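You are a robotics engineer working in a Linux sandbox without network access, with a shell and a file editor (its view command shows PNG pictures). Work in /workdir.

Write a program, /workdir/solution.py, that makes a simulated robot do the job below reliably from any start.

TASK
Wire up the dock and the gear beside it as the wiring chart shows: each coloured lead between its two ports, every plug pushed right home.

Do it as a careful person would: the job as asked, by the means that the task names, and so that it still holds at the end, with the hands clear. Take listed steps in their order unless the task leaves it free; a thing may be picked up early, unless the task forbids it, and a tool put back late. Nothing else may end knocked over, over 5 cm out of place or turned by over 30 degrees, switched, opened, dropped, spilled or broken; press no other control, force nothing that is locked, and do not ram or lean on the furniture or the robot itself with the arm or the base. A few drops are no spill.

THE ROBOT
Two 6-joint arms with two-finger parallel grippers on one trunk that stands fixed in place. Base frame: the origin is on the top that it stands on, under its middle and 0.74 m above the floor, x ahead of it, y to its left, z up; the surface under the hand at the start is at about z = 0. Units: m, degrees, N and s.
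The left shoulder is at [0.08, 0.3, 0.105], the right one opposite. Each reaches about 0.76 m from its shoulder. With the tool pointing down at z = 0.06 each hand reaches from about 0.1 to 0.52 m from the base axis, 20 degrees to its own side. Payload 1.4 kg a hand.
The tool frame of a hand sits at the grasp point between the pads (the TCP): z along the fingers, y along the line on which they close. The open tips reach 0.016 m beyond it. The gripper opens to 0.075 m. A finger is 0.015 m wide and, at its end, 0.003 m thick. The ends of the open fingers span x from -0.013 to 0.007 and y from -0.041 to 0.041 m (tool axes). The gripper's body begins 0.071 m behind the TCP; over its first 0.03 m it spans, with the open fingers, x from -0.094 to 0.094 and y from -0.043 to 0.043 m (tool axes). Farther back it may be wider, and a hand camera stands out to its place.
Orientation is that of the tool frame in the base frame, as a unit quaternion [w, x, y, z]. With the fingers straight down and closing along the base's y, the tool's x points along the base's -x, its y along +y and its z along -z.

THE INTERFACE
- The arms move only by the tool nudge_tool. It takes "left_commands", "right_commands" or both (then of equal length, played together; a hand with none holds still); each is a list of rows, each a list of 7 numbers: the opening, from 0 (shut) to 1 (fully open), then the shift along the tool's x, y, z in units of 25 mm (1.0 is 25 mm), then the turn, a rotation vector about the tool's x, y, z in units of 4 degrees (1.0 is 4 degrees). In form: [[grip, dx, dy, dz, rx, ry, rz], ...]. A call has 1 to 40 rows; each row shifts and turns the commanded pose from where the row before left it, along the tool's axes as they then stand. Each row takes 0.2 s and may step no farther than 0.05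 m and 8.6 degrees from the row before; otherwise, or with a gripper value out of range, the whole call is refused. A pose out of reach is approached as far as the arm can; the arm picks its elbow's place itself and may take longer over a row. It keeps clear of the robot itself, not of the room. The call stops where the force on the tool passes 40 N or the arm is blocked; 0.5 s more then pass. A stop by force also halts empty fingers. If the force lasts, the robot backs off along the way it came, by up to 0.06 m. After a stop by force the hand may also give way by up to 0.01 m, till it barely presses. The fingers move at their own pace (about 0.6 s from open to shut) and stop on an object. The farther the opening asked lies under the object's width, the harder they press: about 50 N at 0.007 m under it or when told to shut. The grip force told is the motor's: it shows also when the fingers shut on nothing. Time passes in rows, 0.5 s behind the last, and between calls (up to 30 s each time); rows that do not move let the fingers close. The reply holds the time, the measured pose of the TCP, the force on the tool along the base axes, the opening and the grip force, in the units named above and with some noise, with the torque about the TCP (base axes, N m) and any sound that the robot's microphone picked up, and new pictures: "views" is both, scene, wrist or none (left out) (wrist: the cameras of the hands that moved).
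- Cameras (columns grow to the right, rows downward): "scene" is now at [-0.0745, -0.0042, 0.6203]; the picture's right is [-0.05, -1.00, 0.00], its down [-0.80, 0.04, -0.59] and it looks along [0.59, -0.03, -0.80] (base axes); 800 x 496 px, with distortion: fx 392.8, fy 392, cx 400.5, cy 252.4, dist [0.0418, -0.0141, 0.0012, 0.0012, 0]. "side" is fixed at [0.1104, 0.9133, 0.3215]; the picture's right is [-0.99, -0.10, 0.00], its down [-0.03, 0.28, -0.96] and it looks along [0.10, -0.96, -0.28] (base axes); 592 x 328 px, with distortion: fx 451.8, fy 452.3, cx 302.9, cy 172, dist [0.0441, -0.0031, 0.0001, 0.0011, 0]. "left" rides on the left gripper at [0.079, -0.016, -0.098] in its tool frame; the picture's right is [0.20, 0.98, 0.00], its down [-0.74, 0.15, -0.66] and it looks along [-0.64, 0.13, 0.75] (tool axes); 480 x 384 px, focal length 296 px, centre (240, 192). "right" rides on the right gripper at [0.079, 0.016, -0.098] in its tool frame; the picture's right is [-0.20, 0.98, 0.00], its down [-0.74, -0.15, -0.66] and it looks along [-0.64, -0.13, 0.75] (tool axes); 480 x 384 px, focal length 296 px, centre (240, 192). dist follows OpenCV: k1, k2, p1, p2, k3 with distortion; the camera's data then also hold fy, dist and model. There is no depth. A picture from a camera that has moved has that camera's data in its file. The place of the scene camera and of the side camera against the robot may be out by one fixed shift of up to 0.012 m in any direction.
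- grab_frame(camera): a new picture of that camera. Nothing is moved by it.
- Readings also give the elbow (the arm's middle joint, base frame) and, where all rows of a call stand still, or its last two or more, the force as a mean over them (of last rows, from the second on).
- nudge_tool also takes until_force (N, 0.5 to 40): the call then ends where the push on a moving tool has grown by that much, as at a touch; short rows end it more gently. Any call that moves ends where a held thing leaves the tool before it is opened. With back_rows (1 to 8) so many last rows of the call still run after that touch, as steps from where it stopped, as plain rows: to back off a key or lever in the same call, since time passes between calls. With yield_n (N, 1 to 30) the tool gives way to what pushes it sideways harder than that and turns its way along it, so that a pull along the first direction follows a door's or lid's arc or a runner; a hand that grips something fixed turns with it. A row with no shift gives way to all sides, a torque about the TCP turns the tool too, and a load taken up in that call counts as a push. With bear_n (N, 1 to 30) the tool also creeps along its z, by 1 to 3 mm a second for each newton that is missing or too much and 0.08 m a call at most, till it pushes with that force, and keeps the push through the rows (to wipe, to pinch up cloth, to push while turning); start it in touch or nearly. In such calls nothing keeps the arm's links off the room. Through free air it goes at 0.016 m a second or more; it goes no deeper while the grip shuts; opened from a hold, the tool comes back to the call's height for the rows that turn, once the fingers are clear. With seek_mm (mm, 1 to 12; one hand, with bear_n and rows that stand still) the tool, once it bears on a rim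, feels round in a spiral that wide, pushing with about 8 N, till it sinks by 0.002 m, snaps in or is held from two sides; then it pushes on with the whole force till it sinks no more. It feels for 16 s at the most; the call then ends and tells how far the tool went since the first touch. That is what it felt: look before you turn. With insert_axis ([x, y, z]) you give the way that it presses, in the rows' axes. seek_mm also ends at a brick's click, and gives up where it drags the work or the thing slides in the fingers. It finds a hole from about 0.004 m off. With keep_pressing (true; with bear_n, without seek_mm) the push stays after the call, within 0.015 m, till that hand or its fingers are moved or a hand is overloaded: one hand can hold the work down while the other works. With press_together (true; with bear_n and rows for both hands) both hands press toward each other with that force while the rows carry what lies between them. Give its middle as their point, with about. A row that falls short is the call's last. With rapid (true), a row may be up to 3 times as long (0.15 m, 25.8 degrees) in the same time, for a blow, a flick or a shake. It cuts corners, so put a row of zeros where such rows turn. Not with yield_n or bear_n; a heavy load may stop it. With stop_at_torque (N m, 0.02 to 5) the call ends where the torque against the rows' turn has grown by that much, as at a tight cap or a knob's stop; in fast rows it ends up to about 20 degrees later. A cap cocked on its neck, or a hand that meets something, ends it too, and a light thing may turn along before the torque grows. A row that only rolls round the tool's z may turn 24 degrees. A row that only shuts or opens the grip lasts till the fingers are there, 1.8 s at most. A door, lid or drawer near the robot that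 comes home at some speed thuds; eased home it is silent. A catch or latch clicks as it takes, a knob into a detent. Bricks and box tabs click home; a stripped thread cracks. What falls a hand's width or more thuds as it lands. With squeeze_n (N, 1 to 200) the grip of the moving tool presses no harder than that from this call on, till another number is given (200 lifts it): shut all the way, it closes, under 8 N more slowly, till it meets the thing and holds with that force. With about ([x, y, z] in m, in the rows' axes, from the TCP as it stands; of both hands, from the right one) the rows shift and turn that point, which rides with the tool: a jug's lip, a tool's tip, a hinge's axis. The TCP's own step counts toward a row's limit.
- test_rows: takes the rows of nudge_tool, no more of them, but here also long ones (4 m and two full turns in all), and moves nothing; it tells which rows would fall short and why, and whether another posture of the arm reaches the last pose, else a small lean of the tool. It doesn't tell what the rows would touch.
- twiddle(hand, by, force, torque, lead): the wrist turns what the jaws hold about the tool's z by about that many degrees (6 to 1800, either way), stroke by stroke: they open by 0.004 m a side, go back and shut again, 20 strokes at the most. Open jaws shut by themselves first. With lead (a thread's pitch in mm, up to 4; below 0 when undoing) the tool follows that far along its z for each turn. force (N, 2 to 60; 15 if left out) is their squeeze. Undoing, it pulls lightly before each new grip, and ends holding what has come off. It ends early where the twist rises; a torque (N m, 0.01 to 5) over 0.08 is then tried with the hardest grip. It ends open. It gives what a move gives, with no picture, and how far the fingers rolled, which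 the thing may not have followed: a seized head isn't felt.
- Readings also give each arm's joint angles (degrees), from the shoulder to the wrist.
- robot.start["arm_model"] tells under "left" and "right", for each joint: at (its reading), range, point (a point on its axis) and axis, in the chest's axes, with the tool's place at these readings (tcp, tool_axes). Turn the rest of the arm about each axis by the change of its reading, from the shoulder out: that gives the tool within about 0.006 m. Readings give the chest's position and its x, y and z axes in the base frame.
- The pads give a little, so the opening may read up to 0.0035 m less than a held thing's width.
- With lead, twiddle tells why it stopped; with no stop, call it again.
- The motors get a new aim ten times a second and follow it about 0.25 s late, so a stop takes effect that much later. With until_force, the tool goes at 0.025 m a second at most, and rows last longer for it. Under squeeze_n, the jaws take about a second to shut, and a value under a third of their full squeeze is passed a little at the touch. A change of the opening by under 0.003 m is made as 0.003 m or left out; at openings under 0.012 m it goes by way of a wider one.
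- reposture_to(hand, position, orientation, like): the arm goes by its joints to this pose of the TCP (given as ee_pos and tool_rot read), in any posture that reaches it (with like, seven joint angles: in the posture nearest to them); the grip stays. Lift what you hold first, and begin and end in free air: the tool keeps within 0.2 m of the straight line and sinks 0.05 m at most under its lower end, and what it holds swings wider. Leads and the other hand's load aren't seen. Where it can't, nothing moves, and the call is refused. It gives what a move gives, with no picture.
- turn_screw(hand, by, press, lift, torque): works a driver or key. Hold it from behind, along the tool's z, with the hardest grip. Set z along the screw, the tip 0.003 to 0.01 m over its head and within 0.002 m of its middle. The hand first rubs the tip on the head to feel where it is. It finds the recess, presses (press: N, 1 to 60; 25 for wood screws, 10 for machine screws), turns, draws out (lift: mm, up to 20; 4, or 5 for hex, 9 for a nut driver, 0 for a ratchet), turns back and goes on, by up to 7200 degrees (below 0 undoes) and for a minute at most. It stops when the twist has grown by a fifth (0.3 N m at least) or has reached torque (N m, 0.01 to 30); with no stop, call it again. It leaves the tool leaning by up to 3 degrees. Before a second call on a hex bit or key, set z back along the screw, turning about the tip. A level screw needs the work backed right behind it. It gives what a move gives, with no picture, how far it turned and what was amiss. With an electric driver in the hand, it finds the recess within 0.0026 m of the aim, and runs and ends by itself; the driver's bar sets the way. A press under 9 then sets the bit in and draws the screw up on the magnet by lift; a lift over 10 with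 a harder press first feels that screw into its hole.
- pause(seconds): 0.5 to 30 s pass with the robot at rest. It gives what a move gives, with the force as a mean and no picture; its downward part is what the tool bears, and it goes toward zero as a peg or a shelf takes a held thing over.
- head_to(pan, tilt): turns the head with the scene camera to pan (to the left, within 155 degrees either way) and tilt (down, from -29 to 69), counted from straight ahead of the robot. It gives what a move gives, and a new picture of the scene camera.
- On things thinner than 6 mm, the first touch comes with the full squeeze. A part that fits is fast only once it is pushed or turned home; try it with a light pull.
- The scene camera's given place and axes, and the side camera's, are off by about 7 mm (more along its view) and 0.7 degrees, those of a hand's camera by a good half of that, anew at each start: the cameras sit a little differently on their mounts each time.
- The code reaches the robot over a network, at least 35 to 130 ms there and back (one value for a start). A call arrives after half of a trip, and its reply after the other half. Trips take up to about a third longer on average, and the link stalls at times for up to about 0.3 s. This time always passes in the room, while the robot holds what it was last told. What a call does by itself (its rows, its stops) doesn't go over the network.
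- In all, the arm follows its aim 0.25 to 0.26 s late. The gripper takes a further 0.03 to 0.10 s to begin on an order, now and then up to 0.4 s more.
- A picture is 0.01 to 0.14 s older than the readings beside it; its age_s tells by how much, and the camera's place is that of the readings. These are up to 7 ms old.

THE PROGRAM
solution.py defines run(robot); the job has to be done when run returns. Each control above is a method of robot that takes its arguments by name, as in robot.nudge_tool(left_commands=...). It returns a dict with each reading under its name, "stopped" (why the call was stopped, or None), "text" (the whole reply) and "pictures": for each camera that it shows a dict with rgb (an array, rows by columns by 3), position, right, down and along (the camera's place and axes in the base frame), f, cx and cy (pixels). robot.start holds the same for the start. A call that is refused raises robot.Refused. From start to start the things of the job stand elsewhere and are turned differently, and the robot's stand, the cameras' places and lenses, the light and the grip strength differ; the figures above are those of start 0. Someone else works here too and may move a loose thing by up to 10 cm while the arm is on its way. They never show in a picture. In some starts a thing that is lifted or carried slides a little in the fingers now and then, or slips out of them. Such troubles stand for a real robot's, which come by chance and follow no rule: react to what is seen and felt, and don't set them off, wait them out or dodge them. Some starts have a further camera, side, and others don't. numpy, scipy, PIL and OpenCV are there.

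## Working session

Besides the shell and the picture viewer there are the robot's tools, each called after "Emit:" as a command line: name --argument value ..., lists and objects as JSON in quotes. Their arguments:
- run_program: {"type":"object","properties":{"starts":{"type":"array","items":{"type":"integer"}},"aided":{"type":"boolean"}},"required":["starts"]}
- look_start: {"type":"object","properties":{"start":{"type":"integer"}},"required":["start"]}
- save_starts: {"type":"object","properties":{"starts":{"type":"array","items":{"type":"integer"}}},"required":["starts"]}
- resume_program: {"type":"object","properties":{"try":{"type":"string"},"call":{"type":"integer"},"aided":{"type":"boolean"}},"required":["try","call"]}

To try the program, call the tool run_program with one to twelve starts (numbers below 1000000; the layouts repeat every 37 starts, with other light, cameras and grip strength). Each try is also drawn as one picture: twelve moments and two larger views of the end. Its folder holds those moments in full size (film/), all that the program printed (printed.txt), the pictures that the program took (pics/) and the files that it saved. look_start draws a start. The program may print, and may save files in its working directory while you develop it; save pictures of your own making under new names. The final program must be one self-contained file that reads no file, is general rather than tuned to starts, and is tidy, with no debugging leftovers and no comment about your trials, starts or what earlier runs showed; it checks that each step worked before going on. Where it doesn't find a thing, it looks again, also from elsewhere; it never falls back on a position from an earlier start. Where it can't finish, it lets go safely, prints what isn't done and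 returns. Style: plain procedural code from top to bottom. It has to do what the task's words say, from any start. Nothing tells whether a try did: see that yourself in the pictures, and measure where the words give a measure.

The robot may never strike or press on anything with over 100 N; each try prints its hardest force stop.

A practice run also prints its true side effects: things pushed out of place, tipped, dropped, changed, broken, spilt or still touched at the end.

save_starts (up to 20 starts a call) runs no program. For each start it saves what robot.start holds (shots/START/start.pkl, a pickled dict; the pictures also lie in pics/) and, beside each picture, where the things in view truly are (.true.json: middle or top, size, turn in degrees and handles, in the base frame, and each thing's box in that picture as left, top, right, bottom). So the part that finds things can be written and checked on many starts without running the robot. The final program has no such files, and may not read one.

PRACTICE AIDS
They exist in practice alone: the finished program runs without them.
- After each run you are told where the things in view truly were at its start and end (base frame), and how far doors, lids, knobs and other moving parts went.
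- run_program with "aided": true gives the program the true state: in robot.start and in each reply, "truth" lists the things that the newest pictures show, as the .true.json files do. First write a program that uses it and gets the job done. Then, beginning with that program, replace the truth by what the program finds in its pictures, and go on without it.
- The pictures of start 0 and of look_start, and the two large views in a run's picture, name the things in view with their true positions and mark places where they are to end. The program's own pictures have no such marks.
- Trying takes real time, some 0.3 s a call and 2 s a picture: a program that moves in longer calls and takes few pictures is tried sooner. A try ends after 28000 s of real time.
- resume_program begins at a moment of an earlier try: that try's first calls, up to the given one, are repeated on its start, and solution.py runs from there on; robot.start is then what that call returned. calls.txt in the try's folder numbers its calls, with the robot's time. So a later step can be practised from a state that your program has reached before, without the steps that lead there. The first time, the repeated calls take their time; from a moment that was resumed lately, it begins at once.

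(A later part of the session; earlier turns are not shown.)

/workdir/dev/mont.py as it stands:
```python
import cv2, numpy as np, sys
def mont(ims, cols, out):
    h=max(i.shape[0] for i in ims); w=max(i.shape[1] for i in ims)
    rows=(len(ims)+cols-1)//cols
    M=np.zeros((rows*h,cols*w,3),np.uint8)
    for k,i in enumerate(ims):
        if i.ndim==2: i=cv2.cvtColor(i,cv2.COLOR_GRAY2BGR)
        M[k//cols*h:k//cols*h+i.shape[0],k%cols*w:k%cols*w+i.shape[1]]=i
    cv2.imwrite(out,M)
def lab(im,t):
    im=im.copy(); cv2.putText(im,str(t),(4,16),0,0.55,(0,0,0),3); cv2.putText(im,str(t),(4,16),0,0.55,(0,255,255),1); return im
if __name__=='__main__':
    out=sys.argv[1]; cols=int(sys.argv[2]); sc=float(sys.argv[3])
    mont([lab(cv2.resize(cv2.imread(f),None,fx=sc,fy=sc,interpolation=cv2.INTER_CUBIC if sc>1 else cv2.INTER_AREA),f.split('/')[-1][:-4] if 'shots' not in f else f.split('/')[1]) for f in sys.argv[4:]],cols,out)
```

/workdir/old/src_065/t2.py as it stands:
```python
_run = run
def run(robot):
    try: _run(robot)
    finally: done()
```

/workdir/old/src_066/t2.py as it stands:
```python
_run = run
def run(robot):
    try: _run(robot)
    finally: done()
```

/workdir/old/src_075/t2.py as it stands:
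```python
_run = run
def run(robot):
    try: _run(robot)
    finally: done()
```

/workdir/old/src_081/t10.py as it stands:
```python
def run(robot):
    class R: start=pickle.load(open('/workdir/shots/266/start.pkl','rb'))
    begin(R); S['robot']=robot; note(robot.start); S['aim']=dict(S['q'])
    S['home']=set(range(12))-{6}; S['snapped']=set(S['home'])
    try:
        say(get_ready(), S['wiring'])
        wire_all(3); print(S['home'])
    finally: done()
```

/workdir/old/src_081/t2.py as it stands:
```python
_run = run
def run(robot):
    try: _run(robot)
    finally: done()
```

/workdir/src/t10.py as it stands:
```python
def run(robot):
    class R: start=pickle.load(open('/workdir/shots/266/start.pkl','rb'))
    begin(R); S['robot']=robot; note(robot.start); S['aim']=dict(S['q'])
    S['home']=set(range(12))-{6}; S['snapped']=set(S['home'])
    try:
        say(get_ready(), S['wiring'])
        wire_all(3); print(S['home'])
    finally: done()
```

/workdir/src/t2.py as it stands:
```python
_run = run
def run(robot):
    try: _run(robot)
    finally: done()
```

```bash
cd /workdir; cat src/n_insert.py src/l_plan.py
```

```text
# ---------------------------------------------------------------- plugging in
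# S['load'] holds a held plug's pose in the tool's frame.
# S['skew'] takes the hand's pose as its joints read to its pose as its camera last saw it against the fronts.

PLAY = np.array([.004, .008, .008, .026, .024, .02])  # a joint follows its order evenly once it has run this far one way
FLEX = .0012  # how much deeper the plug's end reads under a light push
SUNK = .0036  # it reads deeper than this under a firm push only if it is in the socket
PECKS = ((0, .3), (0, -.7), (0, 1.3), (0, -1.7), (0, 2.3), (1.1, .3), (-1.1, .3), (0, -2.7), (0, 3.3), (0, -3.7), (0, 4.5), (0, -4.9),
         (1.1, -.9), (-1.1, -.9), (1.1, 1.5), (-1.1, 1.5))  # mm to the left and up


def correct_by_sight(hand):
    """Renews the skew from the hand's newest picture; true if the fronts were found in it."""
    fix = find_fronts(S['pic'][hand], S['skew'] @ camera(hand), 2)
    if fix:
        S['skew'] = fix['C'] @ inv(camera(hand))
    return fix is not None


def rear_rise(hand, colour):
    """How much higher than thought the held plug's rear edge shows in the hand's newest picture; None if it doesn't show."""
    pic, size = S['pic'][hand], plug_size(colour)
    ys, zs = np.linspace(-1, 1, 15) * (size[1] / 2 - .0016), np.arange(.007, -.007, -.0001)
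    points = [(ROUNDING - size[0], y, z - size[2] / 2) for y in ys for z in zs]
    pixels = project(pic, S['mount'][hand], apply(S['load'][hand], points))
    shown = cv2.remap(colour_maps(pic)[colour], np.float32(pixels)[None], None, cv2.INTER_LINEAR).reshape(len(ys), -1)
    hidden = sample(finger_mask(hand, True), pixels).reshape(len(ys), -1)
    edges = []
    for line, behind in zip(shown, hidden):
        drops = [n for n in np.flatnonzero((line[:-1] > .5) & (line[1:] <= .5)) if 15 <= n < len(zs) - 15]
        edges += [zs[n] for n in drops if line[n - 15:n].mean() > .7 and line[n:n + 15].mean() < .3 and not behind[n - 5:n + 5].any()][:1]
    edges = np.array(edges)
    support = (abs(edges[:, None] - edges) < .0003).sum(1)
    return None if support.max(initial=0) < 2 else float(np.median(edges[abs(edges - edges[support.argmax()]) < .0003]))


def tip_place(hand, port):
    """Where the end of the held plug is, counted from the middle of the port's mouth."""
    return apply(inv(port_pose(port)) @ S['skew'] @ tool(hand) @ S['load'][hand], [PLUGS[PORTS[port][2]][3], 0, 0])


def tip_joints(hand, port, x, y, z):
    """The joint readings that put the end of the held plug at this place."""
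    P = inv(S['skew']) @ port_pose(port, x - PLUGS[PORTS[port][2]][3], y, z)
    q = joints_for(hand, P @ inv(S['load'][hand]), S['q'][hand], -3)
    return S['q'][hand] if q is None else q


def press(hand, port, push, q=None, **options):
    """Orders the soft joints so far beyond q that the plug's end pushes into the port with this force; gives its depth."""
    q = S['q'][hand] if q is None else q
    T, axes, points = forward(S['arm'][hand], q)
    lever = jacobian(axes, points, apply(T @ S['load'][hand], [PLUGS[PORTS[port][2]][3], 0, 0]))[0]
    follow(hand, [q + lever * push / STIFFNESS], **options)
    return tip_place(hand, port)[0]


def line_up(hand, port, x, y, z, look=False):
    """Brings the plug's end near this place, with every joint running the way that it will run into the port."""
    near, far = tip_joints(hand, port, x, y, z), tip_joints(hand, port, x - .005, y, z)
    follow(hand, [far + np.sign(far - near) * PLAY, near], hold=1, look=look)
    if look:
        correct_by_sight(hand)


def advance(hand, port, depths, y, z):
    """Goes on through these depths, allowing for the present lag of the joints."""
    lag = S['aim'][hand] - S['q'][hand]
    follow(hand, [tip_joints(hand, port, x, y, z) + lag for x in depths], hold=1)


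def slide_load(hand, by):
    """Takes the held plug to stand out farther by so much, along the line on which the camera sees its rear edge."""
    ray = apply(S['load'][hand], [-.026, 0, -.006]) - S['mount'][hand][:3, 3]
    S['load'][hand] = shifted(S['load'][hand], *ray * by / (ray @ S['load'][hand][:3, 0]))


def feel_front(hand, port):
    """Presses the plug's end on the front above the socket, and so learns how far the plug stands out of the fingers; true if it met the front."""
    for _ in range(2):
        line_up(hand, port, -.007, 0, .006, look=True)
        depth, push = press(hand, port, 5), 5
        for _ in range(6):
            gain = press(hand, port, push) - depth
            depth += gain
            if push == 8 and gain < .0012:
                draw_back(hand, port, depth - .005)
                slide_load(hand, FLEX - depth)
                return True
            if gain > .004 and tip_place(hand, port)[2] > .02:
                break
            push = 5 if gain > .004 else 8
        slide_load(hand, -depth)
    return False


def peck(hand, port, y, z, look=False):
    """Sets the plug's end straight against this place of the front and presses lightly; true if it may be in the socket."""
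    line_up(hand, port, -.004, y, z, look)
    advance(hand, port, [-.003, -.0015], y, z)
    advance(hand, port, [-.0005, .001, .0025], y, z)
    return press(hand, port, 8) > FLEX + .0004


def draw_back(hand, port, x):
    """Eases off the push, and draws the plug's end straight back to this depth."""
    at = tip_place(hand, port)
    follow(hand, [tip_joints(hand, port, depth, at[1], at[2]) for depth in (at[0] - .002, x)], step=.008)


def astray(hand, port):
    """True if the hand has gone where it couldn't with the plug's end in the socket."""
    x, y, z = tip_place(hand, port)
    return x > PLUGS[PORTS[port][2]][3] + .01 or np.hypot(y, z) > .011


def push_home(hand, port):
    """Pushes the plug in harder and harder till it snaps, gives it a last firm push, and eases off; true if it snapped."""
    across, snaps = tip_place(hand, port)[1:], S['snaps']
    for push in (10, 13, 16, 19, 21, 22):
        depth = press(hand, port, push, tip_joints(hand, port, tip_place(hand, port)[0], *across))
        if S['snaps'] > snaps:
            break
        if push == 13 and depth < SUNK or astray(hand, port):
            return False
    for push, back in ((23, 0), (15, 0), (4, .002), (1, 0)):
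        press(hand, port, push, tip_joints(hand, port, tip_place(hand, port)[0] - back, *across))
    if S['snaps'] > snaps:
        S['snapped'].add(port)
    return S['snaps'] > snaps


def push_anew(hand, port, depth):
    """Takes a fresh, square grip on a plug whose end stands this deep in the port, and pushes it home; true if it snapped."""
    follow(hand, [], PLUGS[PORTS[port][2]][1] + .01, hold=3)
    line_up(hand, port, depth - .003, 0, 0)
    advance(hand, port, [depth - .002, depth - .001], 0, 0)
    advance(hand, port, [depth], 0, 0)
    follow(hand, [], 0, hold=4)
    return fits(opening(hand), PLUGS[PORTS[port][2]][1]) and push_home(hand, port)


def insert(hand, port):
    """Pecks round the socket's place till the plug's end sinks in, and pushes the plug home; true if it snapped."""
    stops = S['stops']
    if not feel_front(hand, port):
        return False
    for n, (y, z) in enumerate(PECKS):
        if S['stops'] > stops:
            return False
        if peck(hand, port, y / 1000, z / 1000, look=not n) and push_home(hand, port):
            return True
        if tip_place(hand, port)[0] > .004:
            break
        draw_back(hand, port, -.004)
    for _ in range(2):
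        depth = tip_place(hand, port)[0]
        if depth > .004 and not astray(hand, port) and push_anew(hand, port, min(depth, PLUGS[PORTS[port][2]][3] - .001)):
            return True
    return False


def plug_in(hand, colour, port):
    """Takes the plug that the hand holds to the port and pushes it home; true if it went in."""
    size = plug_size(colour)
    before = port_pose(port, -.07, 0, .022) @ inv(S['load'][hand])
    views = [frame(before[:3, 3] + [back, 0, 0], tool_rot(0, tilt)) for tilt in (22, 30, 38) for back in (0, -.02)]
    if not any(travel(hand, reachable(hand, T, size[1], .008), look=True) for T in views) or not fits(opening(hand), size[1]):
        return False
    sight_row(hand)
    anchor(hand)
    rise = rear_rise(hand, colour)
    rise = .0005 if rise is None else rise
    S['load'][hand] = S['load'][hand] @ frame([0, 0, rise])
    slide_load(hand, .0015 + 4 * max(0, rise - .001))
    if not can_insert(hand, port, S['load'][hand], size[1], .001):
        return False
    S['skew'] = np.eye(4)
    slide(hand, port_pose(port, -size[3] - .02, 0, .01) @ inv(S['load'][hand]))
    if insert(hand, port):
        return True
    draw_back(hand, port, -.025)
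    return False


def leave_plug(hand, port):
    """Opens the fingers round a plug that is in, and draws them away."""
    S['load'].pop(hand, None)
    follow(hand, [], PLUGS[PORTS[port][2]][1] + .008, hold=3)
    slide(hand, tool(hand) @ frame([0, 0, -.04]), step=.015)
    S['home'].add(port)
    S['laid'] = None


# ---------------------------------------------------------------- checking the ports
# S['seat'] holds how far each plug seemed to stand out when it was first seen home, since the light shifts its edges a little.

OUTS = np.arange(-.005, .022, .0001)


def colour_of(port):
    return next(colour for colour in COLOURS if port in S['wiring'][colour])


def hand_for(port):
    return min(HANDS, key=lambda hand: abs(S['arm'][hand]['points'][0, 1] - PORTS[port][3]))


def edge_colours(pic, C, port, x, facing):
    """The colours at one of the rounded top edges of a plug, if that stood out of the port by each of OUTS."""
    _, width, height, _ = PLUGS[PORTS[port][2]]
    edge = np.array([x, 0, height / 2 - ROUNDING]) + about(1, facing)[:, 2] * ROUNDING
    points = edge + [(-out, y, 0) for out in OUTS for y in np.linspace(-1, 1, 9) * (width / 2 - .003)]
    pixels = np.float32(project(pic, C, apply(port_pose(port), points))).reshape(len(OUTS), -1, 2)
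    return cv2.GaussianBlur(cv2.remap(np.float32(pic['rgb']), pixels, None, cv2.INTER_CUBIC).mean(1), (1, 0), 0, sigmaY=4)


def out_by_front_edge(pic, C, port):
    """How far the plug stands out, from the step in colour at which its plain top begins."""
    line = edge_colours(pic, C, port, -ROUNDING, 40)
    steps = np.linalg.norm(line[10:160] - line[:150], axis=1)
    uneven = [np.linalg.norm(line[n + 20:n + 110] - line[n + 60:n + 110].mean(0), axis=1).max() for n in range(len(steps))]
    first = max(np.argmax(steps - .5 * np.array(uneven)) - 5, 0)
    return OUTS[first + np.argmax(steps[first:first + 11]) + 5]


def out_by_rear_edge(pic, C, port):
    """How far the plug stands out, from the gleam on its rear edge."""
    line = edge_colours(pic, C, port, ROUNDING - PLUGS[PORTS[port][2]][0], -45).sum(1)
    rise, fall = line[20:170] - line[:150], line[20:170] - line[40:190]
    return OUTS[np.argmax(np.minimum(rise, fall) + .5 * fall) + 20]


def standing_out(hand, port):
    """How far the plug in this port stands out from its seat in the hand's newest picture: infinite if the port is empty, None if unclear."""
    pic, C, colour = S['pic'][hand], S['skew'] @ camera(hand), colour_of(port)
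    gray = cv2.cvtColor(pic['rgb'], cv2.COLOR_RGB2GRAY).astype(np.float32)
    empty = any(MARKS[int(found[0])][2] == port and found[3] == PORT_Z for found in match_marks(pic, gray, C, .002, 1, .75))
    rear = apply(port_pose(port), [(x, y, 0) for x in np.arange(-.036, -.024, .001) for y in (-.002, 0, .002)])
    if empty or sample(colour_maps(pic)[colour], project(pic, C, rear)).mean() < .5:
        return np.inf if empty or port not in S['snapped'] else None
    front = project(pic, C, [(0, PORTS[port][3] + y, z) for y in (-.03, .03) for z in (0 if colour == 'black' else .022, .08)])
    mirrored = outline_mask(gray.shape, [front]) > 0
    fit = fit_plug(pic, C, colour, port_pose(port, -.002), (.005, .001, .0003, 0, .01, .04), mirrored | finger_mask(hand))
    return np.median([out_by_front_edge(pic, C, port), out_by_rear_edge(pic, C, port), .0005 - fit['P'][0, 3] if fit else .002])


def look_at_port(port, again=False):
    """How far the plug in this port stands out, as a hand's camera sees it from above; None if it gets no good view."""
    hand = hand_for(port)
    park(HANDS[hand == 'left'])
    stances = ((-.055, .075, 0), (-.06, .09, 0), (-.07, .105, 0), (-.07, .08, 10), (-.08, .09, 20), (-.09, .07, 25), (-.11, .08, 35))
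    for (x, z, tilt), yaw in product(stances, (20, -20) if again else (0,)):
        T = frame([0, PORTS[port][3], z], about(2, yaw)) @ frame([x, 0, 0], tool_rot(0, tilt))
        if travel(hand, reachable(hand, T, OPEN, .008), OPEN, look=True):
            fix = sight_row(hand)
            if fix:
                S['skew'] = fix['C'] @ inv(camera(hand))
                return standing_out(hand, port)
    return None


def press_again(port, out, view, redo):
    """Grips the plug just seen to stand out so far and pushes it home; with redo, it is laid on the desk unless it snaps."""
    hand, size = hand_for(port), PLUGS[PORTS[port][2]]
    width, out = size[1] + .01, np.clip(out, .001, size[3] - .003)
    was_home = port in S['home']
    S['home'].discard(port)
    for load in usual_loads(port):
        T = port_pose(port, -out - .003) @ inv(load)
        if can_insert(hand, port, load, width, .002) and travel(hand, joints_for(hand, T @ frame([0, 0, -.035])), width):
            anchor(hand)
            slide(hand, T, step=.012)
            S['load'][hand] = load
            if push_anew(hand, port, size[3] - out) or not redo:
                leave_plug(hand, port)
            else:
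                draw_back(hand, port, -.025)
                put_away(hand, port, view)
            return
    if was_home:
        S['home'].add(port)


def check_port(port, view):
    """Takes note if the plug has come out, and presses it while it stands out; true if it was handled."""
    for presses in range(4):
        out, most = look_at_port(port), S['seat'].get(port, .0003) + .0006
        if out is None or most < out < np.inf or out == np.inf and port in S['home']:
            outs = [seen for seen in (out, look_at_port(port, True)) if seen is not None]
            out = None if not outs else np.mean(outs) if max(outs) < min(outs) + .002 else min(outs)
        if out == np.inf:
            S['home'].discard(port)
            S['seat'].pop(port, None)
        elif out is not None and port in S['home'] and (out <= most or presses and out < .002):
            S['seat'].setdefault(port, max(out, -.0006))
        elif out is not None and presses < 3:
            S['seat'].pop(port, None)
            press_again(port, out, view, presses == 2 and port not in S['redone'])
            S['redone'] |= {port} - S['home']
            continue
        return presses > 0


def check_ports(ports, view):
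    """Checks these ports, and again if a plug had to be handled, since that may disturb others."""
    for _ in range(3):
        S['popped'] = False
        if not sum(check_port(port, view) for port in ports) and not S['popped']:
            break


# ---------------------------------------------------------------- planning grips

GRIPS = ((45, .027), (47, .032), (38, .027), (30, .027))  # the tool's tilt, and how far its TCP lies behind the body's front
CORD = (.028, .004, .004, 0)
CORD_LENGTH = .44


def reachable(hand, T, width, least=.003):
    """The joints for this pose if the arm is clear of things there, or None."""
    q = joints_for(hand, T)
    return q if q is not None and clearance(hand, q, width, -least - .005, loaded=False) > least and robot_allows(hand, q) else None


def grip_pose(P, width, back, tilt, roll=0., turn=0., above=.0012):
    """The tool's pose around a lying plug, opened to this width, with its lowest fingertip just above the desk."""
    lean = about(2, heading(P[:, 0]) + turn) @ about(0, roll)
    R, tips, axis = lean @ tool_rot(0, tilt), FINGER[0] + [0, width / 2, 0], apply(P, [-back, 0, 0])
    lowest = (np.r_[tips, tips * [1, -1, 1]] @ R[2]).min()
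    return frame(axis + lean[:, 2] * (above - lowest - axis[2]) / lean[2, 2], R)


def gripped(T, P):
    """Where the tool that shut at T holds a plug that lay at P: midway between the fingers and square to them."""
    L = inv(T) @ P
    ahead, across = L[:3, 0] * [1, 0, 1] / np.hypot(L[0, 0], L[2, 0]), [0, np.sign(L[1, 1]), 0]
    return frame(L[:3, 3] * [1, 0, 1], np.c_[ahead, across, np.cross(ahead, across)])


def over(T, height=.03):
    """The pose from which the tool comes down to T, in the plane between its fingers."""
    up = np.array([0, 0, 1]) - T[2, 1] * T[:3, 1]
    return shifted(T, *up * height)


def can_grip(hand, T, width, least=.003):
    return all(reachable(hand, pose, width, least) is not None for pose in (T, over(T)))


def port_pose(port, x=0., y=0., z=0.):
    return frame([x, PORTS[port][3] + y, PORT_Z + z])


def can_insert(hand, port, load, width, least=.003):
    return all(reachable(hand, port_pose(port, x, 0, z) @ inv(load), width, least) is not None for x, z in ((0, 0), (-.04, .01)))


def usual_loads(port):
    """How each of the grips holds a plug for this port."""
    size = PLUGS[PORTS[port][2]]
    P = lying((0, 0), 0, size)
    return [gripped(grip_pose(P, size[1] + .011, back, tilt), P) for tilt, back in GRIPS]


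def serves(hand, port):
    return any(can_insert(hand, port, load, PLUGS[PORTS[port][2]][1] + .005, .0035) for load in usual_loads(port))


def free_ports(colour):
    return [port for port in S['wiring'][colour] if port not in S['home']]


def direct_plans(plug, P, hands=HANDS):
    """The grips with which one hand can take the plug from the desk straight into a port, the nearest hand and port first."""
    size, roll = plug_size(plug['colour']), roll_of(P)

    def stretch(hand, port):
        shoulder = S['arm'][hand]['points'][0]
        return abs(PORTS[port][3] - shoulder[1]) + .3 * np.linalg.norm(P[:3, 3] - shoulder) + .3 * abs(PORTS[port][3] - P[1, 3])
    for hand, port in sorted([(hand, port) for hand in hands for port in plug['ports']], key=lambda pair: stretch(*pair)):
        for tilt, back in GRIPS if abs(roll) < 50 else ():
            width = size[1] + .011
            T = grip_pose(P, size[1] + .004 if abs(roll) > 1 else width, back, tilt, .8 * roll)
            if joints_for(hand, T) is not None and can_insert(hand, port, gripped(T, P), size[1] + .005, .0035) and can_grip(hand, T, width):
                yield dict(hand=hand, port=port, T=T, width=width)
                break


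def lifting_grips(hand, P, size, above=.0012):
    """The grips from above with which the hand can take a plug or a cord, the plainest first."""
    options = [(abs(roll) + abs(tilt - 5) / 3 + (.011 - spare) * 2000, spare, roll, tilt, turn) for spare in (.011, .007) for turn in (0, 180)
               for roll in (0, 12, -12, 23, -23, 33, -33) for tilt in (5, 25, -20) if abs(roll) < 30 or size[1] < .015]
    for _, spare, roll, tilt, turn in sorted(options):
        width = size[1] * np.cos(np.radians(roll)) + size[2] * abs(np.sin(np.radians(roll))) / 2 + spare
        back = .014 + .008 * np.sin(np.radians(tilt)) * np.cos(np.radians(turn))
        T = grip_pose(P, size[1], back, tilt, roll, turn, max(min(above, .0012), above - size[1] * abs(np.sin(np.radians(roll)))))
        if can_grip(hand, T, width, .0015):
            yield T, width


def steps_needed(hand, plug, P):
    """0 if the hand can plug it in straight from the pose P, 1 if after a change of grip, 2 if it can only move it, else 3."""
    if any(direct_plans(plug, P, [hand])):
        return 0
    grips = list(islice(lifting_grips(hand, P, plug_size(plug['colour'])), 8))
    ahead = any(T[:3, 1] @ P[:3, 1] > 0 for T, _ in grips) and any(serves(hand, port) for port in plug['ports'])
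    return 1 if ahead else 2 if grips else 3
```

```bash
cd /workdir; for f in src/t[2-9].py src/t10.py; do echo "== $f: $(head -c 300 $f | tr '\n' '|')"; done; cat dev/rl.py
```

```text
== src/t2.py: _run = run|def run(robot):|    try: _run(robot)|    finally: done()|
== src/t3.py: def run(robot):|    restore(robot, 25)|    try:|        view = desk_view(0)|        colour = 'black' if len(S['home']) == 6 and 11 in S['home'] else 'purple'|        plugs = find_plugs(view, colour)[:2]|        for p in plugs: p['ports'] = ports_for(p, plugs); say(_fmt(p), p['ports'])|        plug =
== src/t4.py: def run(robot):|    restore(robot, 23)|    try:|        hand = 'left'; view = hand_view(hand, np.array([-.127, .34]), .12)|        plug = min(find_plugs(view, 'green'), key=lambda p: np.linalg.norm(p['P'][:2, 3] - [-.127, .34])); say(desc(plug['P']))|        plan = next(direct_plans('green', plug['P
== src/t5.py: def gapof(port, again):|    o = look_at_port(port, again); h = hand_for(port)|    return '%5.1f/%5.1f' % (front_gap0(S['pic'][h], S['skew'] @ camera(h), port) * 1000, np.nan if o is None else o * 1000)|def tru(port):|    t = [(np.abs(apply(S['base'], t['centre'])[1] - PORTS[port][3]), t['centre'][0]
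== src/t6.py: def run(robot):|    begin(robot); place_row((.42, .015, 0.))|    for hand in HANDS: anchor(hand); park(hand)|    rng = np.random.default_rng(0); R = []|    while len(R) < 1300:|        hand = HANDS[len(R) % 2]; sh = S['arm'][hand]['points'][0]|        b = rng.uniform(-100, 100); kind = rng.random() 
== src/t7.py: def run(robot):|    restore(robot, 49)|    try:|        wire_all(12)|        for hand in HANDS: park(hand)|        print(sorted(S['home']))|    finally: done()|
== src/t8.py: def truth_pose(colour, near):|    return min((c for c, yaw, tilt in true_plugs(colour) if c[2] < 22), key=lambda c: np.linalg.norm(np.array(c[:2]) / 1000 - near[:2]), default=None)||CASES = {145: ('red', (-.132, -.152), [(-.066, .064, 131), (-.066, .064, 131)]),|         1145: ('red', (-.134, -.018)
== src/t9.py: def run(robot):|    global PECKS|    restore(robot, 53, 60)|    try:|        hand = next(iter(S['load']))|        port = min(range(12), key=lambda port: abs(PORTS[port][3] - tool(hand)[1, 3]))|        draw_back(hand, port, -.004)|        follow(hand, [], look=True)|        say('TRUTH', true_plugs(co
== src/t10.py: def run(robot):|    class R: start=pickle.load(open('/workdir/shots/266/start.pkl','rb'))|    begin(R); S['robot']=robot; note(robot.start); S['aim']=dict(S['q'])|    S['home']=set(range(12))-{6}; S['snapped']=set(S['home'])|    try:|        say(get_ready(), S['wiring'])|        wire_all(3); print(S
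import glob,pickle,cv2,numpy as np,sys,os
sys.path.insert(0,'/workdir/dev')
from mont import *
def rundir(n):
    n=str(n)
    return f"/workdir/runs/{int(n.split('_')[0]):03d}_start{n.split('_')[1]}" if '_' in n else sorted(glob.glob(f'/workdir/runs/{int(n):03d}_*'))[0]
def loadrun(n):
    d=rundir(n); D=pickle.load(open(d+'/log.pkl','rb')); log=D['log']
    for cam in ('left','right','scene','side'):
        fs=sorted(glob.glob(f'{d}/pics/*_{cam}.png'),key=lambda f:int(os.path.basename(f).split('_')[0])); rs=[r for r in log if cam in r['pictures']]
        for r,f in zip(rs[::-1],fs[::-1]): r['pictures'][cam]['file']=f
    log=[dict(pictures={})]*D['S'].get('call0',0)+log
    return log,D['S']
def pic(r,cam=None):
    cam=cam or [c for c in r['pictures']][0]
    p=dict(r['pictures'][cam]); p['rgb']=cv2.imread(p['file'])[...,::-1].copy(); return p
def up(p): return np.ascontiguousarray(p['rgb'][...,::-1] if 'dist' in p else p['rgb'][::-1,::-1,::-1])
def lib():
    return ''.join(open(f).read() for f in sorted(glob.glob('/workdir/src/[a-w]_*.py')))
if __name__=='__main__':
    # run cols scale [crop=x0,y0,x1,y1] idx...
    log,_=loadrun(sys.argv[1]); cols=int(sys.argv[2]); sc=float(sys.argv[3]); a=sys.argv[4:]; crop=None
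    if a[0].startswith('crop='): crop=list(map(int,a[0][5:].split(','))); a=a[1:]
    idx=[]
    for t in a: idx+=list(range(int(t.split('-')[0]),int(t.split('-')[-1])+1))
    ims=[]
    for i in idx:
        if i>=len(log): continue
        for c in log[i]['pictures']:
            im=up(pic(log[i],c))
            if crop and c in('left','right'): im=im[crop[1]:crop[3],crop[0]:crop[2]]
            k=sc*.6 if c=='scene' and len(idx)>4 and any(cc!='scene' for j in idx if j<len(log) for cc in log[j]['pictures']) else sc
            ims.append(lab(cv2.resize(im,None,fx=k,fy=k,interpolation=cv2.INTER_CUBIC if k>1 else cv2.INTER_AREA),f'{i} {c[0]}'))
    mont(ims,cols,'/workdir/v/a.png'); print(len(ims))
```

```bash
cd /workdir; python3 - <<'E'
import cv2,numpy as np,json
d='runs/082_start301/pics/'
names='497_scene 498_left 512_left 513_left 524_left 525_left 532_left 542_left 552_left 553_left 554_left 560_scene 565_scene 566_left 576_left 585_left'.split()
ims=[]
for n in names:
    im=cv2.resize(cv2.imread(d+n+'.png'),(384,307)); cv2.putText(im,n,(5,15),0,.5,(255,255,255),1); ims.append(im)
cv2.imwrite('v/a.png',np.vstack([np.hstack(ims[i:i+4]) for i in range(0,16,4)]))
print(open(d+'498_left.json').read()[:600])
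E
```

```text
{"position": [0.2991, 0.4641, 0.146], "right": [-0.203, 0.9767, -0.0707], "down": [0.4109, 0.1505, 0.8991], "along": [0.8888, 0.1535, -0.4319], "f": 296.1, "cx": 240.0, "cy": 192.0, "age_s": 0.042}
```

View /workdir/v/a.png

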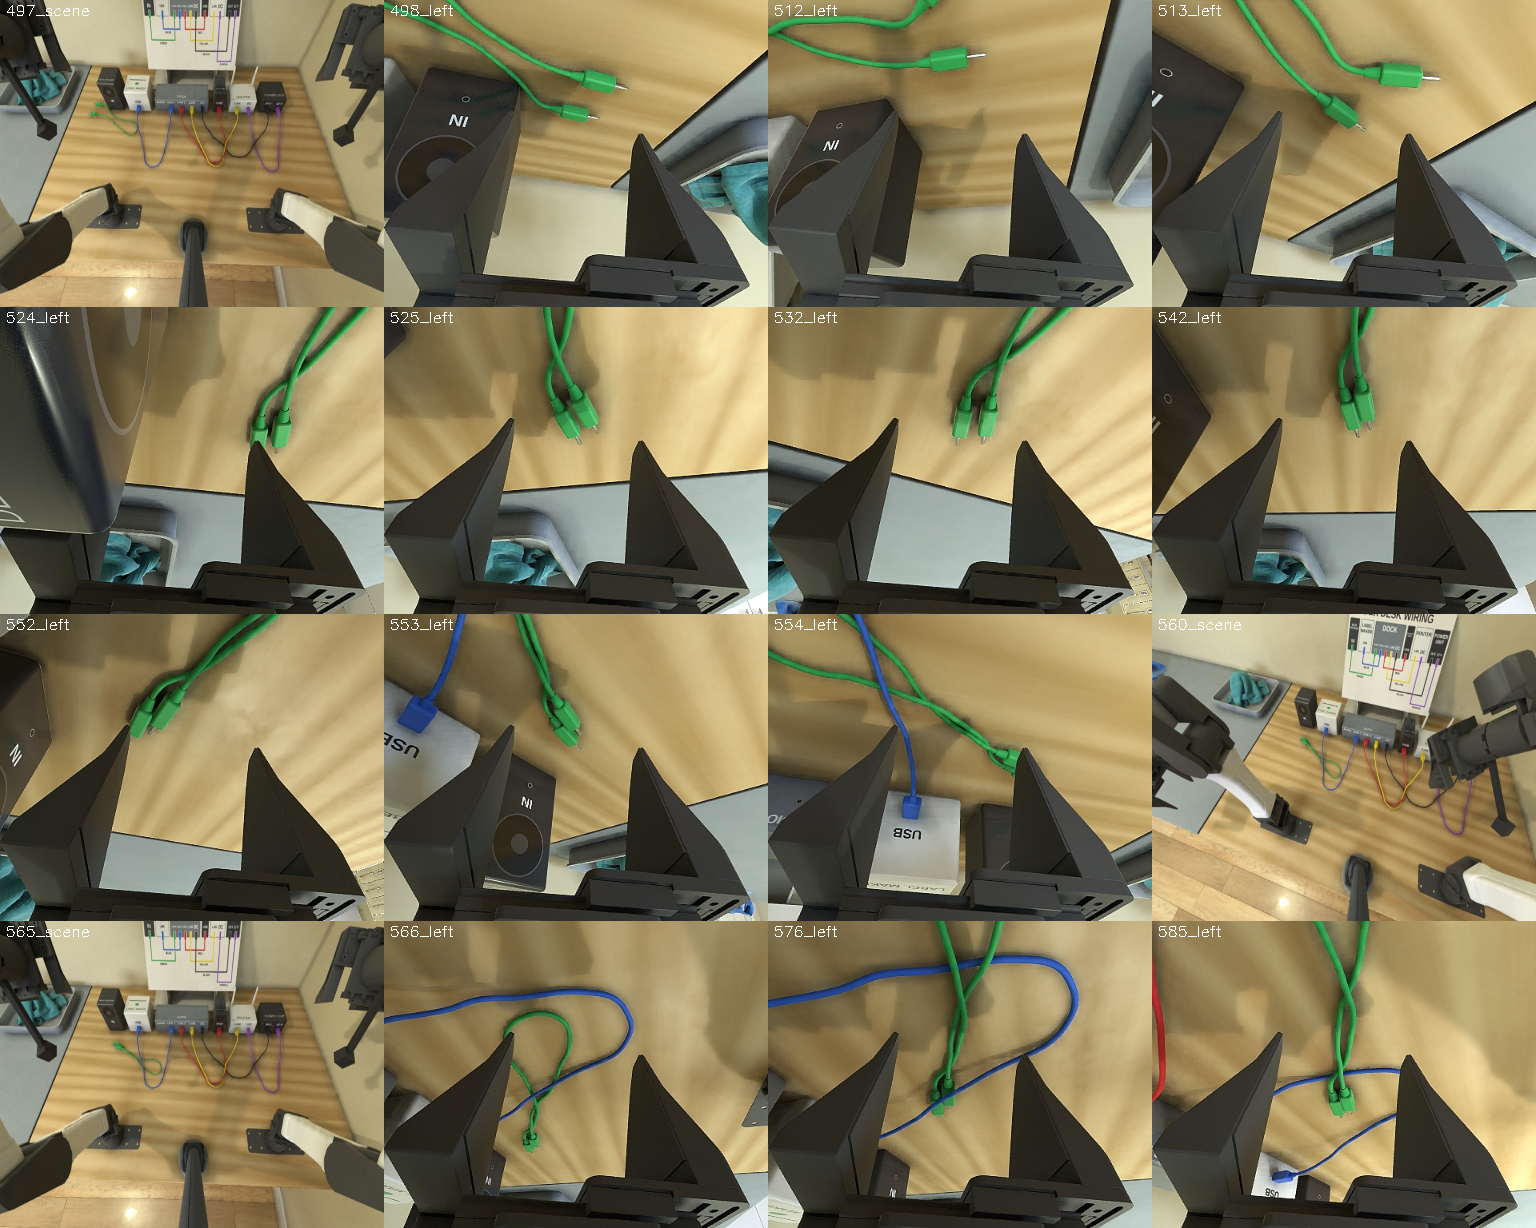

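```bash
cd /workdir; cp solution.py old/final_081.py; ./mk t2.py
```

```text
(no output)
```

Emit:
run_program --starts '[301,295,298,297,271,276]'

```text
start 301: the program ran to its end; ended at 941 s after 673 calls; force stops 1, the hardest at 40 N; side effects: none; picture: runs/083_start301/film.png
truly, at the start (base frame, m): green lead middle [0.415, 0.372, 0.003]; green plug middle [0.444, 0.504, 0.006], turned -3.0 degrees; green plug middle [0.495, 0.493, 0.006], turned -3.0 degrees; blue lead middle [0.22, 0.174, 0.003]; blue plug middle [0.206, 0.32, 0.006], turned -4.0 degrees; blue plug middle [0.257, 0.308, 0.006], turned -4.0 degrees; red lead middle [0.32, -0.06, 0.004]; red plug middle [0.379, 0.07, 0.006], turned -28.0 degrees; red plug middle [0.415, 0.043, 0.006], turned -35.0 degrees; yellow lead middle [0.288, -0.014, 0.004]; yellow plug middle [0.27, 0.134, 0.007], turned -2.0 degrees; yellow plug middle [0.321, 0.123, 0.007], turned -6.0 degrees; black lead middle [0.241, -0.333, 0.003]; black plug middle [0.244, -0.186, 0.007], turned -11.0 degrees; black plug middle [0.294, -0.204, 0.007], turned -11.0 degrees; purple lead middle [0.355, -0.329, 0.003]
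truly, at the end (base frame, m): green lead middle [0.362, 0.282, 0.016]; green plug middle [0.458, 0.165, 0.03], turned -90.0 degrees; green plug middle [0.458, 0.395, 0.03], turned -90.0 degrees; blue lead middle [0.32, 0.195, 0.011]; blue plug middle [0.455, 0.275, 0.03], turned -90.0 degrees; blue plug middle [0.455, 0.115, 0.03], turned -90.0 degrees; red lead middle [0.329, -0.058, 0.012]; red plug middle [0.455, 0.065, 0.03], turned -90.0 degrees; red plug middle [0.455, -0.117, 0.03], turned -90.0 degrees; yellow lead middle [0.326, -0.09, 0.014]; yellow plug middle [0.458, 0.015, 0.03], turned -90.0 degrees; yellow plug middle [0.458, -0.202, 0.03], turned -90.0 degrees; black lead middle [0.34, -0.193, 0.013]; black plug middle [0.456, -0.035, 0.03], turned -90.0 degrees; black plug middle [0.456, -0.346, 0.03], turned -90.0 degrees; purple lead middle [0.319, -0.326, 0.012]

start 295: the program ran to its end; ended at 875 s after 664 calls; force stops 4, the hardest at 40 N; side effects: none; picture: runs/083_start295/film.png
truly, at the start (base frame, m): green lead middle [0.396, 0.305, 0.006]; green plug middle [0.428, 0.431, 0.006], turned -1.0 degrees; green plug middle [0.48, 0.422, 0.006], turned -2.0 degrees; blue lead middle [0.381, 0.189, 0.003]; blue plug middle [0.351, 0.333, 0.006], turned 2.0 degrees; blue plug middle [0.403, 0.326, 0.006], turned 2.0 degrees; red lead middle [0.351, -0.097, 0.003]; red plug middle [0.385, 0.046, 0.006], turned -23.0 degrees; red plug middle [0.429, 0.018, 0.006], turned -23.0 degrees; yellow lead middle [0.213, -0.069, 0.003]; yellow plug middle [0.195, 0.082, 0.007], turned -14.0 degrees; yellow plug middle [0.243, 0.061, 0.007], turned -14.0 degrees; black lead middle [0.176, -0.331, 0.003]; black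 plug middle [0.154, -0.186, 0.007], turned -1.0 degrees; black plug middle [0.206, -0.195, 0.007], turned -1.0 degrees; purple lead middle [0.278, -0.353, 0.003]
truly, at the end (base frame, m): green lead middle [0.375, 0.196, 0.032]; green plug middle [0.458, 0.345, 0.03], turned -90.0 degrees; green plug middle [0.458, 0.114, 0.03], turned 102.0 degrees; blue lead middle [0.399, 0.129, 0.02]; blue plug middle [0.455, 0.225, 0.03], turned -90.0 degrees; blue plug middle [0.455, 0.065, 0.031], turned -90.0 degrees; red lead middle [0.326, -0.083, 0.011]; red plug middle [0.455, 0.015, 0.03], turned -90.0 degrees; red plug middle [0.455, -0.167, 0.03], turned -90.0 degrees; yellow lead middle [0.326, -0.159, 0.014]; yellow plug middle [0.457, -0.035, 0.03], turned -90.0 degrees; yellow plug middle [0.458, -0.252, 0.03], turned -90.0 degrees; black lead middle [0.342, -0.247, 0.014]; black plug middle [0.456, -0.085, 0.029], turned -90.0 degrees; black plug middle [0.456, -0.396, 0.03], turned -90.0 degrees; purple lead middle [0.319, -0.385, 0.012]

start 298: the program ran to its end; ended at 1221 s after 878 calls; force stops 2, the hardest at 44 N; side effects: none; picture: runs/083_start298/film.png
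truly, at the start (base frame, m): green lead middle [0.409, 0.386, 0.003]; green plug middle [0.335, 0.515, 0.006], turned 20.0 degrees; green plug middle [0.386, 0.525, 0.006], turned 20.0 degrees; blue lead middle [0.201, 0.297, 0.003]; blue plug middle [0.183, 0.443, 0.006], turned -3.0 degrees; blue plug middle [0.234, 0.432, 0.006], turned -3.0 degrees; red lead middle [0.411, 0.022, 0.003]; red plug middle [0.346, 0.149, 0.006], turned 25.0 degrees; red plug middle [0.397, 0.164, 0.006], turned 25.0 degrees; yellow lead middle [0.195, -0.085, 0.003]; yellow plug middle [0.211, 0.063, 0.007], turned -16.0 degrees; yellow plug middle [0.258, 0.041, 0.007], turned -16.0 degrees; black lead middle [0.192, -0.262, 0.003]; black plug middle [0.229, -0.12, 0.007], turned -25.0 degrees; black plug middle [0.273, -0.148, 0.007], turned -25.0 degrees; purple lead middle [0.325, -0.311, 0.003]
truly, at the end (base frame, m): green lead middle [0.376, 0.323, 0.028]; green plug middle [0.458, 0.445, 0.03], turned -90.0 degrees; green plug middle [0.458, 0.215, 0.03], turned 164.0 degrees; blue lead middle [0.323, 0.23, 0.011]; blue plug middle [0.455, 0.325, 0.03], turned -90.0 degrees; blue plug middle [0.455, 0.165, 0.03], turned -90.0 degrees; red lead middle [0.402, 0.007, 0.011]; red plug middle [0.455, 0.115, 0.03], turned -90.0 degrees; red plug middle [0.455, -0.067, 0.031], turned -90.0 degrees; yellow lead middle [0.335, -0.066, 0.012]; yellow plug middle [0.457, 0.065, 0.03], turned -90.0 degrees; yellow plug middle [0.457, -0.152, 0.03], turned -91.0 degrees; black lead middle [0.34, -0.142, 0.014]; black plug middle [0.456, 0.015, 0.03], turned -90.0 degrees; black plug middle [0.456, -0.296, 0.03], turned -90.0 degrees; purple lead middle [0.319, -0.278, 0.012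]

start 297: the program ran to its end; ended at 1161 s after 872 calls; force stops 2, the hardest at 40 N; side effects: none; picture: runs/083_start297/film.png
truly, at the start (base frame, m): green lead middle [0.266, 0.15, 0.003]; green plug middle [0.212, 0.289, 0.006], turned 11.0 degrees; green plug middle [0.265, 0.292, 0.006], turned 11.0 degrees; blue lead middle [0.369, 0.146, 0.003]; blue plug middle [0.312, 0.28, 0.006], turned 14.0 degrees; blue plug middle [0.364, 0.285, 0.006], turned 14.0 degrees; red lead middle [0.363, -0.157, 0.003]; red plug middle [0.286, -0.041, 0.006], turned 34.0 degrees; red plug middle [0.334, -0.019, 0.006], turned 34.0 degrees; yellow lead middle [0.261, -0.132, 0.003]; yellow plug middle [0.168, -0.015, 0.007], turned 29.0 degrees; yellow plug middle [0.217, 0.003, 0.007], turned 29.0 degrees; black lead middle [0.287, -0.477, 0.003]; black plug middle [0.26, -0.333, 0.007], turned 0.0 degrees; black plug middle [0.312, -0.34, 0.007], turned 1.0 degrees; purple lead middle [0.215, -0.387, 0.003]
truly, at the end (base frame, m): green lead middle [0.276, 0.225, 0.013]; green plug middle [0.408, 0.345, 0.03], turned -90.0 degrees; green plug middle [0.408, 0.115, 0.03], turned -90.0 degrees; blue lead middle [0.273, 0.13, 0.011]; blue plug middle [0.405, 0.225, 0.03], turned -90.0 degrees; blue plug middle [0.405, 0.065, 0.029], turned -91.0 degrees; red lead middle [0.308, -0.141, 0.014]; red plug middle [0.406, 0.015, 0.03], turned -90.0 degrees; red plug middle [0.405, -0.167, 0.03], turned -90.0 degrees; yellow lead middle [0.331, -0.176, 0.011]; yellow plug middle [0.408, -0.035, 0.03], turned -90.0 degrees; yellow plug middle [0.407, -0.252, 0.03], turned -90.0 degrees; black lead middle [0.331, -0.241, 0.016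]; black plug middle [0.406, -0.396, 0.03], turned -90.0 degrees; black plug middle [0.406, -0.086, 0.03], turned -88.0 degrees; purple lead middle [0.269, -0.376, 0.01]

start 271: the program ran to its end; ended at 928 s after 727 calls; force stops 0; side effects: none; picture: runs/083_start271/film.png
truly, at the start (base frame, m): green lead middle [0.41, 0.149, 0.005]; green plug middle [0.461, 0.238, 0.006], turned 0.0 degrees; green plug middle [0.513, 0.23, 0.006], turned 0.0 degrees; blue lead middle [0.349, 0.009, 0.003]; blue plug middle [0.242, 0.11, 0.006], turned 37.0 degrees; blue plug middle [0.289, 0.135, 0.006], turned 37.0 degrees; red lead middle [0.311, -0.276, 0.003]; red plug middle [0.357, -0.137, 0.006], turned -30.0 degrees; red plug middle [0.399, -0.17, 0.006], turned -27.0 degrees; yellow lead middle [0.281, -0.32, 0.004]; yellow plug middle [0.227, -0.182, 0.007], turned 12.0 degrees; yellow plug middle [0.28, -0.178, 0.007], turned 14.0 degrees; black lead middle [0.101, -0.488, 0.003]; black plug middle [0.156, -0.352, 0.007], turned -32.0 degrees; black plug middle [0.196, -0.386, 0.007], turned -32.0 degrees; purple lead middle [0.321, -0.629, 0.003]
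truly, at the end (base frame, m): green lead middle [0.37, 0.042, 0.016]; green plug middle [0.458, 0.145, 0.03], turned -90.0 degrees; green plug middle [0.458, -0.085, 0.03], turned -90.0 degrees; blue lead middle [0.32, -0.061, 0.012]; blue plug middle [0.455, 0.025, 0.03], turned -90.0 degrees; blue plug middle [0.455, -0.135, 0.03], turned -90.0 degrees; red lead middle [0.339, -0.32, 0.012]; red plug middle [0.455, -0.185, 0.031], turned -90.0 degrees; red plug middle [0.455, -0.367, 0.03], turned -89.0 degrees; yellow lead middle [0.328, -0.344, 0.012]; yellow plug middle [0.457, -0.235, 0.03], turned -90.0 degrees; yellow plug middle [0.458, -0.452, 0.03], turned -90.0 degrees; black lead middle [0.339, -0.443, 0.016]; black plug middle [0.455, -0.285, 0.031], turned -90.0 degrees; black plug middle [0.456, -0.596, 0.03], turned -90.0 degrees; purple lead middle [0.319, -0.577, 0.011]

start 276: the program ran to its end; ended at 792 s after 572 calls; force stops 0; side effects: none; picture: runs/083_start276/film.png
truly, at the start (base frame, m): green lead middle [0.367, 0.092, 0.003]; green plug middle [0.36, 0.241, 0.006], turned -7.0 degrees; green plug middle [0.41, 0.227, 0.006], turned -7.0 degrees; blue lead middle [0.319, 0.227, 0.003]; blue plug middle [0.358, 0.342, 0.006], turned 2.0 degrees; blue plug middle [0.411, 0.335, 0.006], turned 2.0 degrees; red lead middle [0.39, -0.072, 0.003]; red plug middle [0.376, 0.073, 0.006], turned -4.0 degrees; red plug middle [0.427, 0.062, 0.006], turned -5.0 degrees; yellow lead middle [0.227, -0.176, 0.003]; yellow plug middle [0.222, -0.027, 0.007], turned -8.0 degrees; yellow plug middle [0.272, -0.042, 0.007], turned -8.0 degrees; black lead middle [0.155, -0.393, 0.003]; black plug middle [0.22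, -0.261, 0.007], turned -36.0 degrees; black plug middle [0.257, -0.298, 0.007], turned -36.0 degrees; purple lead middle [0.379, -0.448, 0.003]
truly, at the end (base frame, m): green lead middle [0.328, 0.216, 0.012]; green plug middle [0.458, 0.345, 0.03], turned -90.0 degrees; green plug middle [0.458, 0.115, 0.03], turned -90.0 degrees; blue lead middle [0.33, 0.18, 0.014]; blue plug middle [0.455, 0.225, 0.03], turned -90.0 degrees; blue plug middle [0.455, 0.065, 0.03], turned -90.0 degrees; red lead middle [0.327, -0.103, 0.013]; red plug middle [0.455, 0.015, 0.03], turned -90.0 degrees; red plug middle [0.455, -0.167, 0.03], turned -90.0 degrees; yellow lead middle [0.325, -0.135, 0.014]; yellow plug middle [0.458, -0.035, 0.03], turned -90.0 degrees; yellow plug middle [0.457, -0.252, 0.03], turned -90.0 degrees; black lead middle [0.367, -0.251, 0.021]; black plug middle [0.456, -0.085, 0.03], turned -90.0 degrees; black plug middle [0.456, -0.396, 0.03], turned -90.0 degrees; purple lead middle [0.319, -0.38, 0.011]
```

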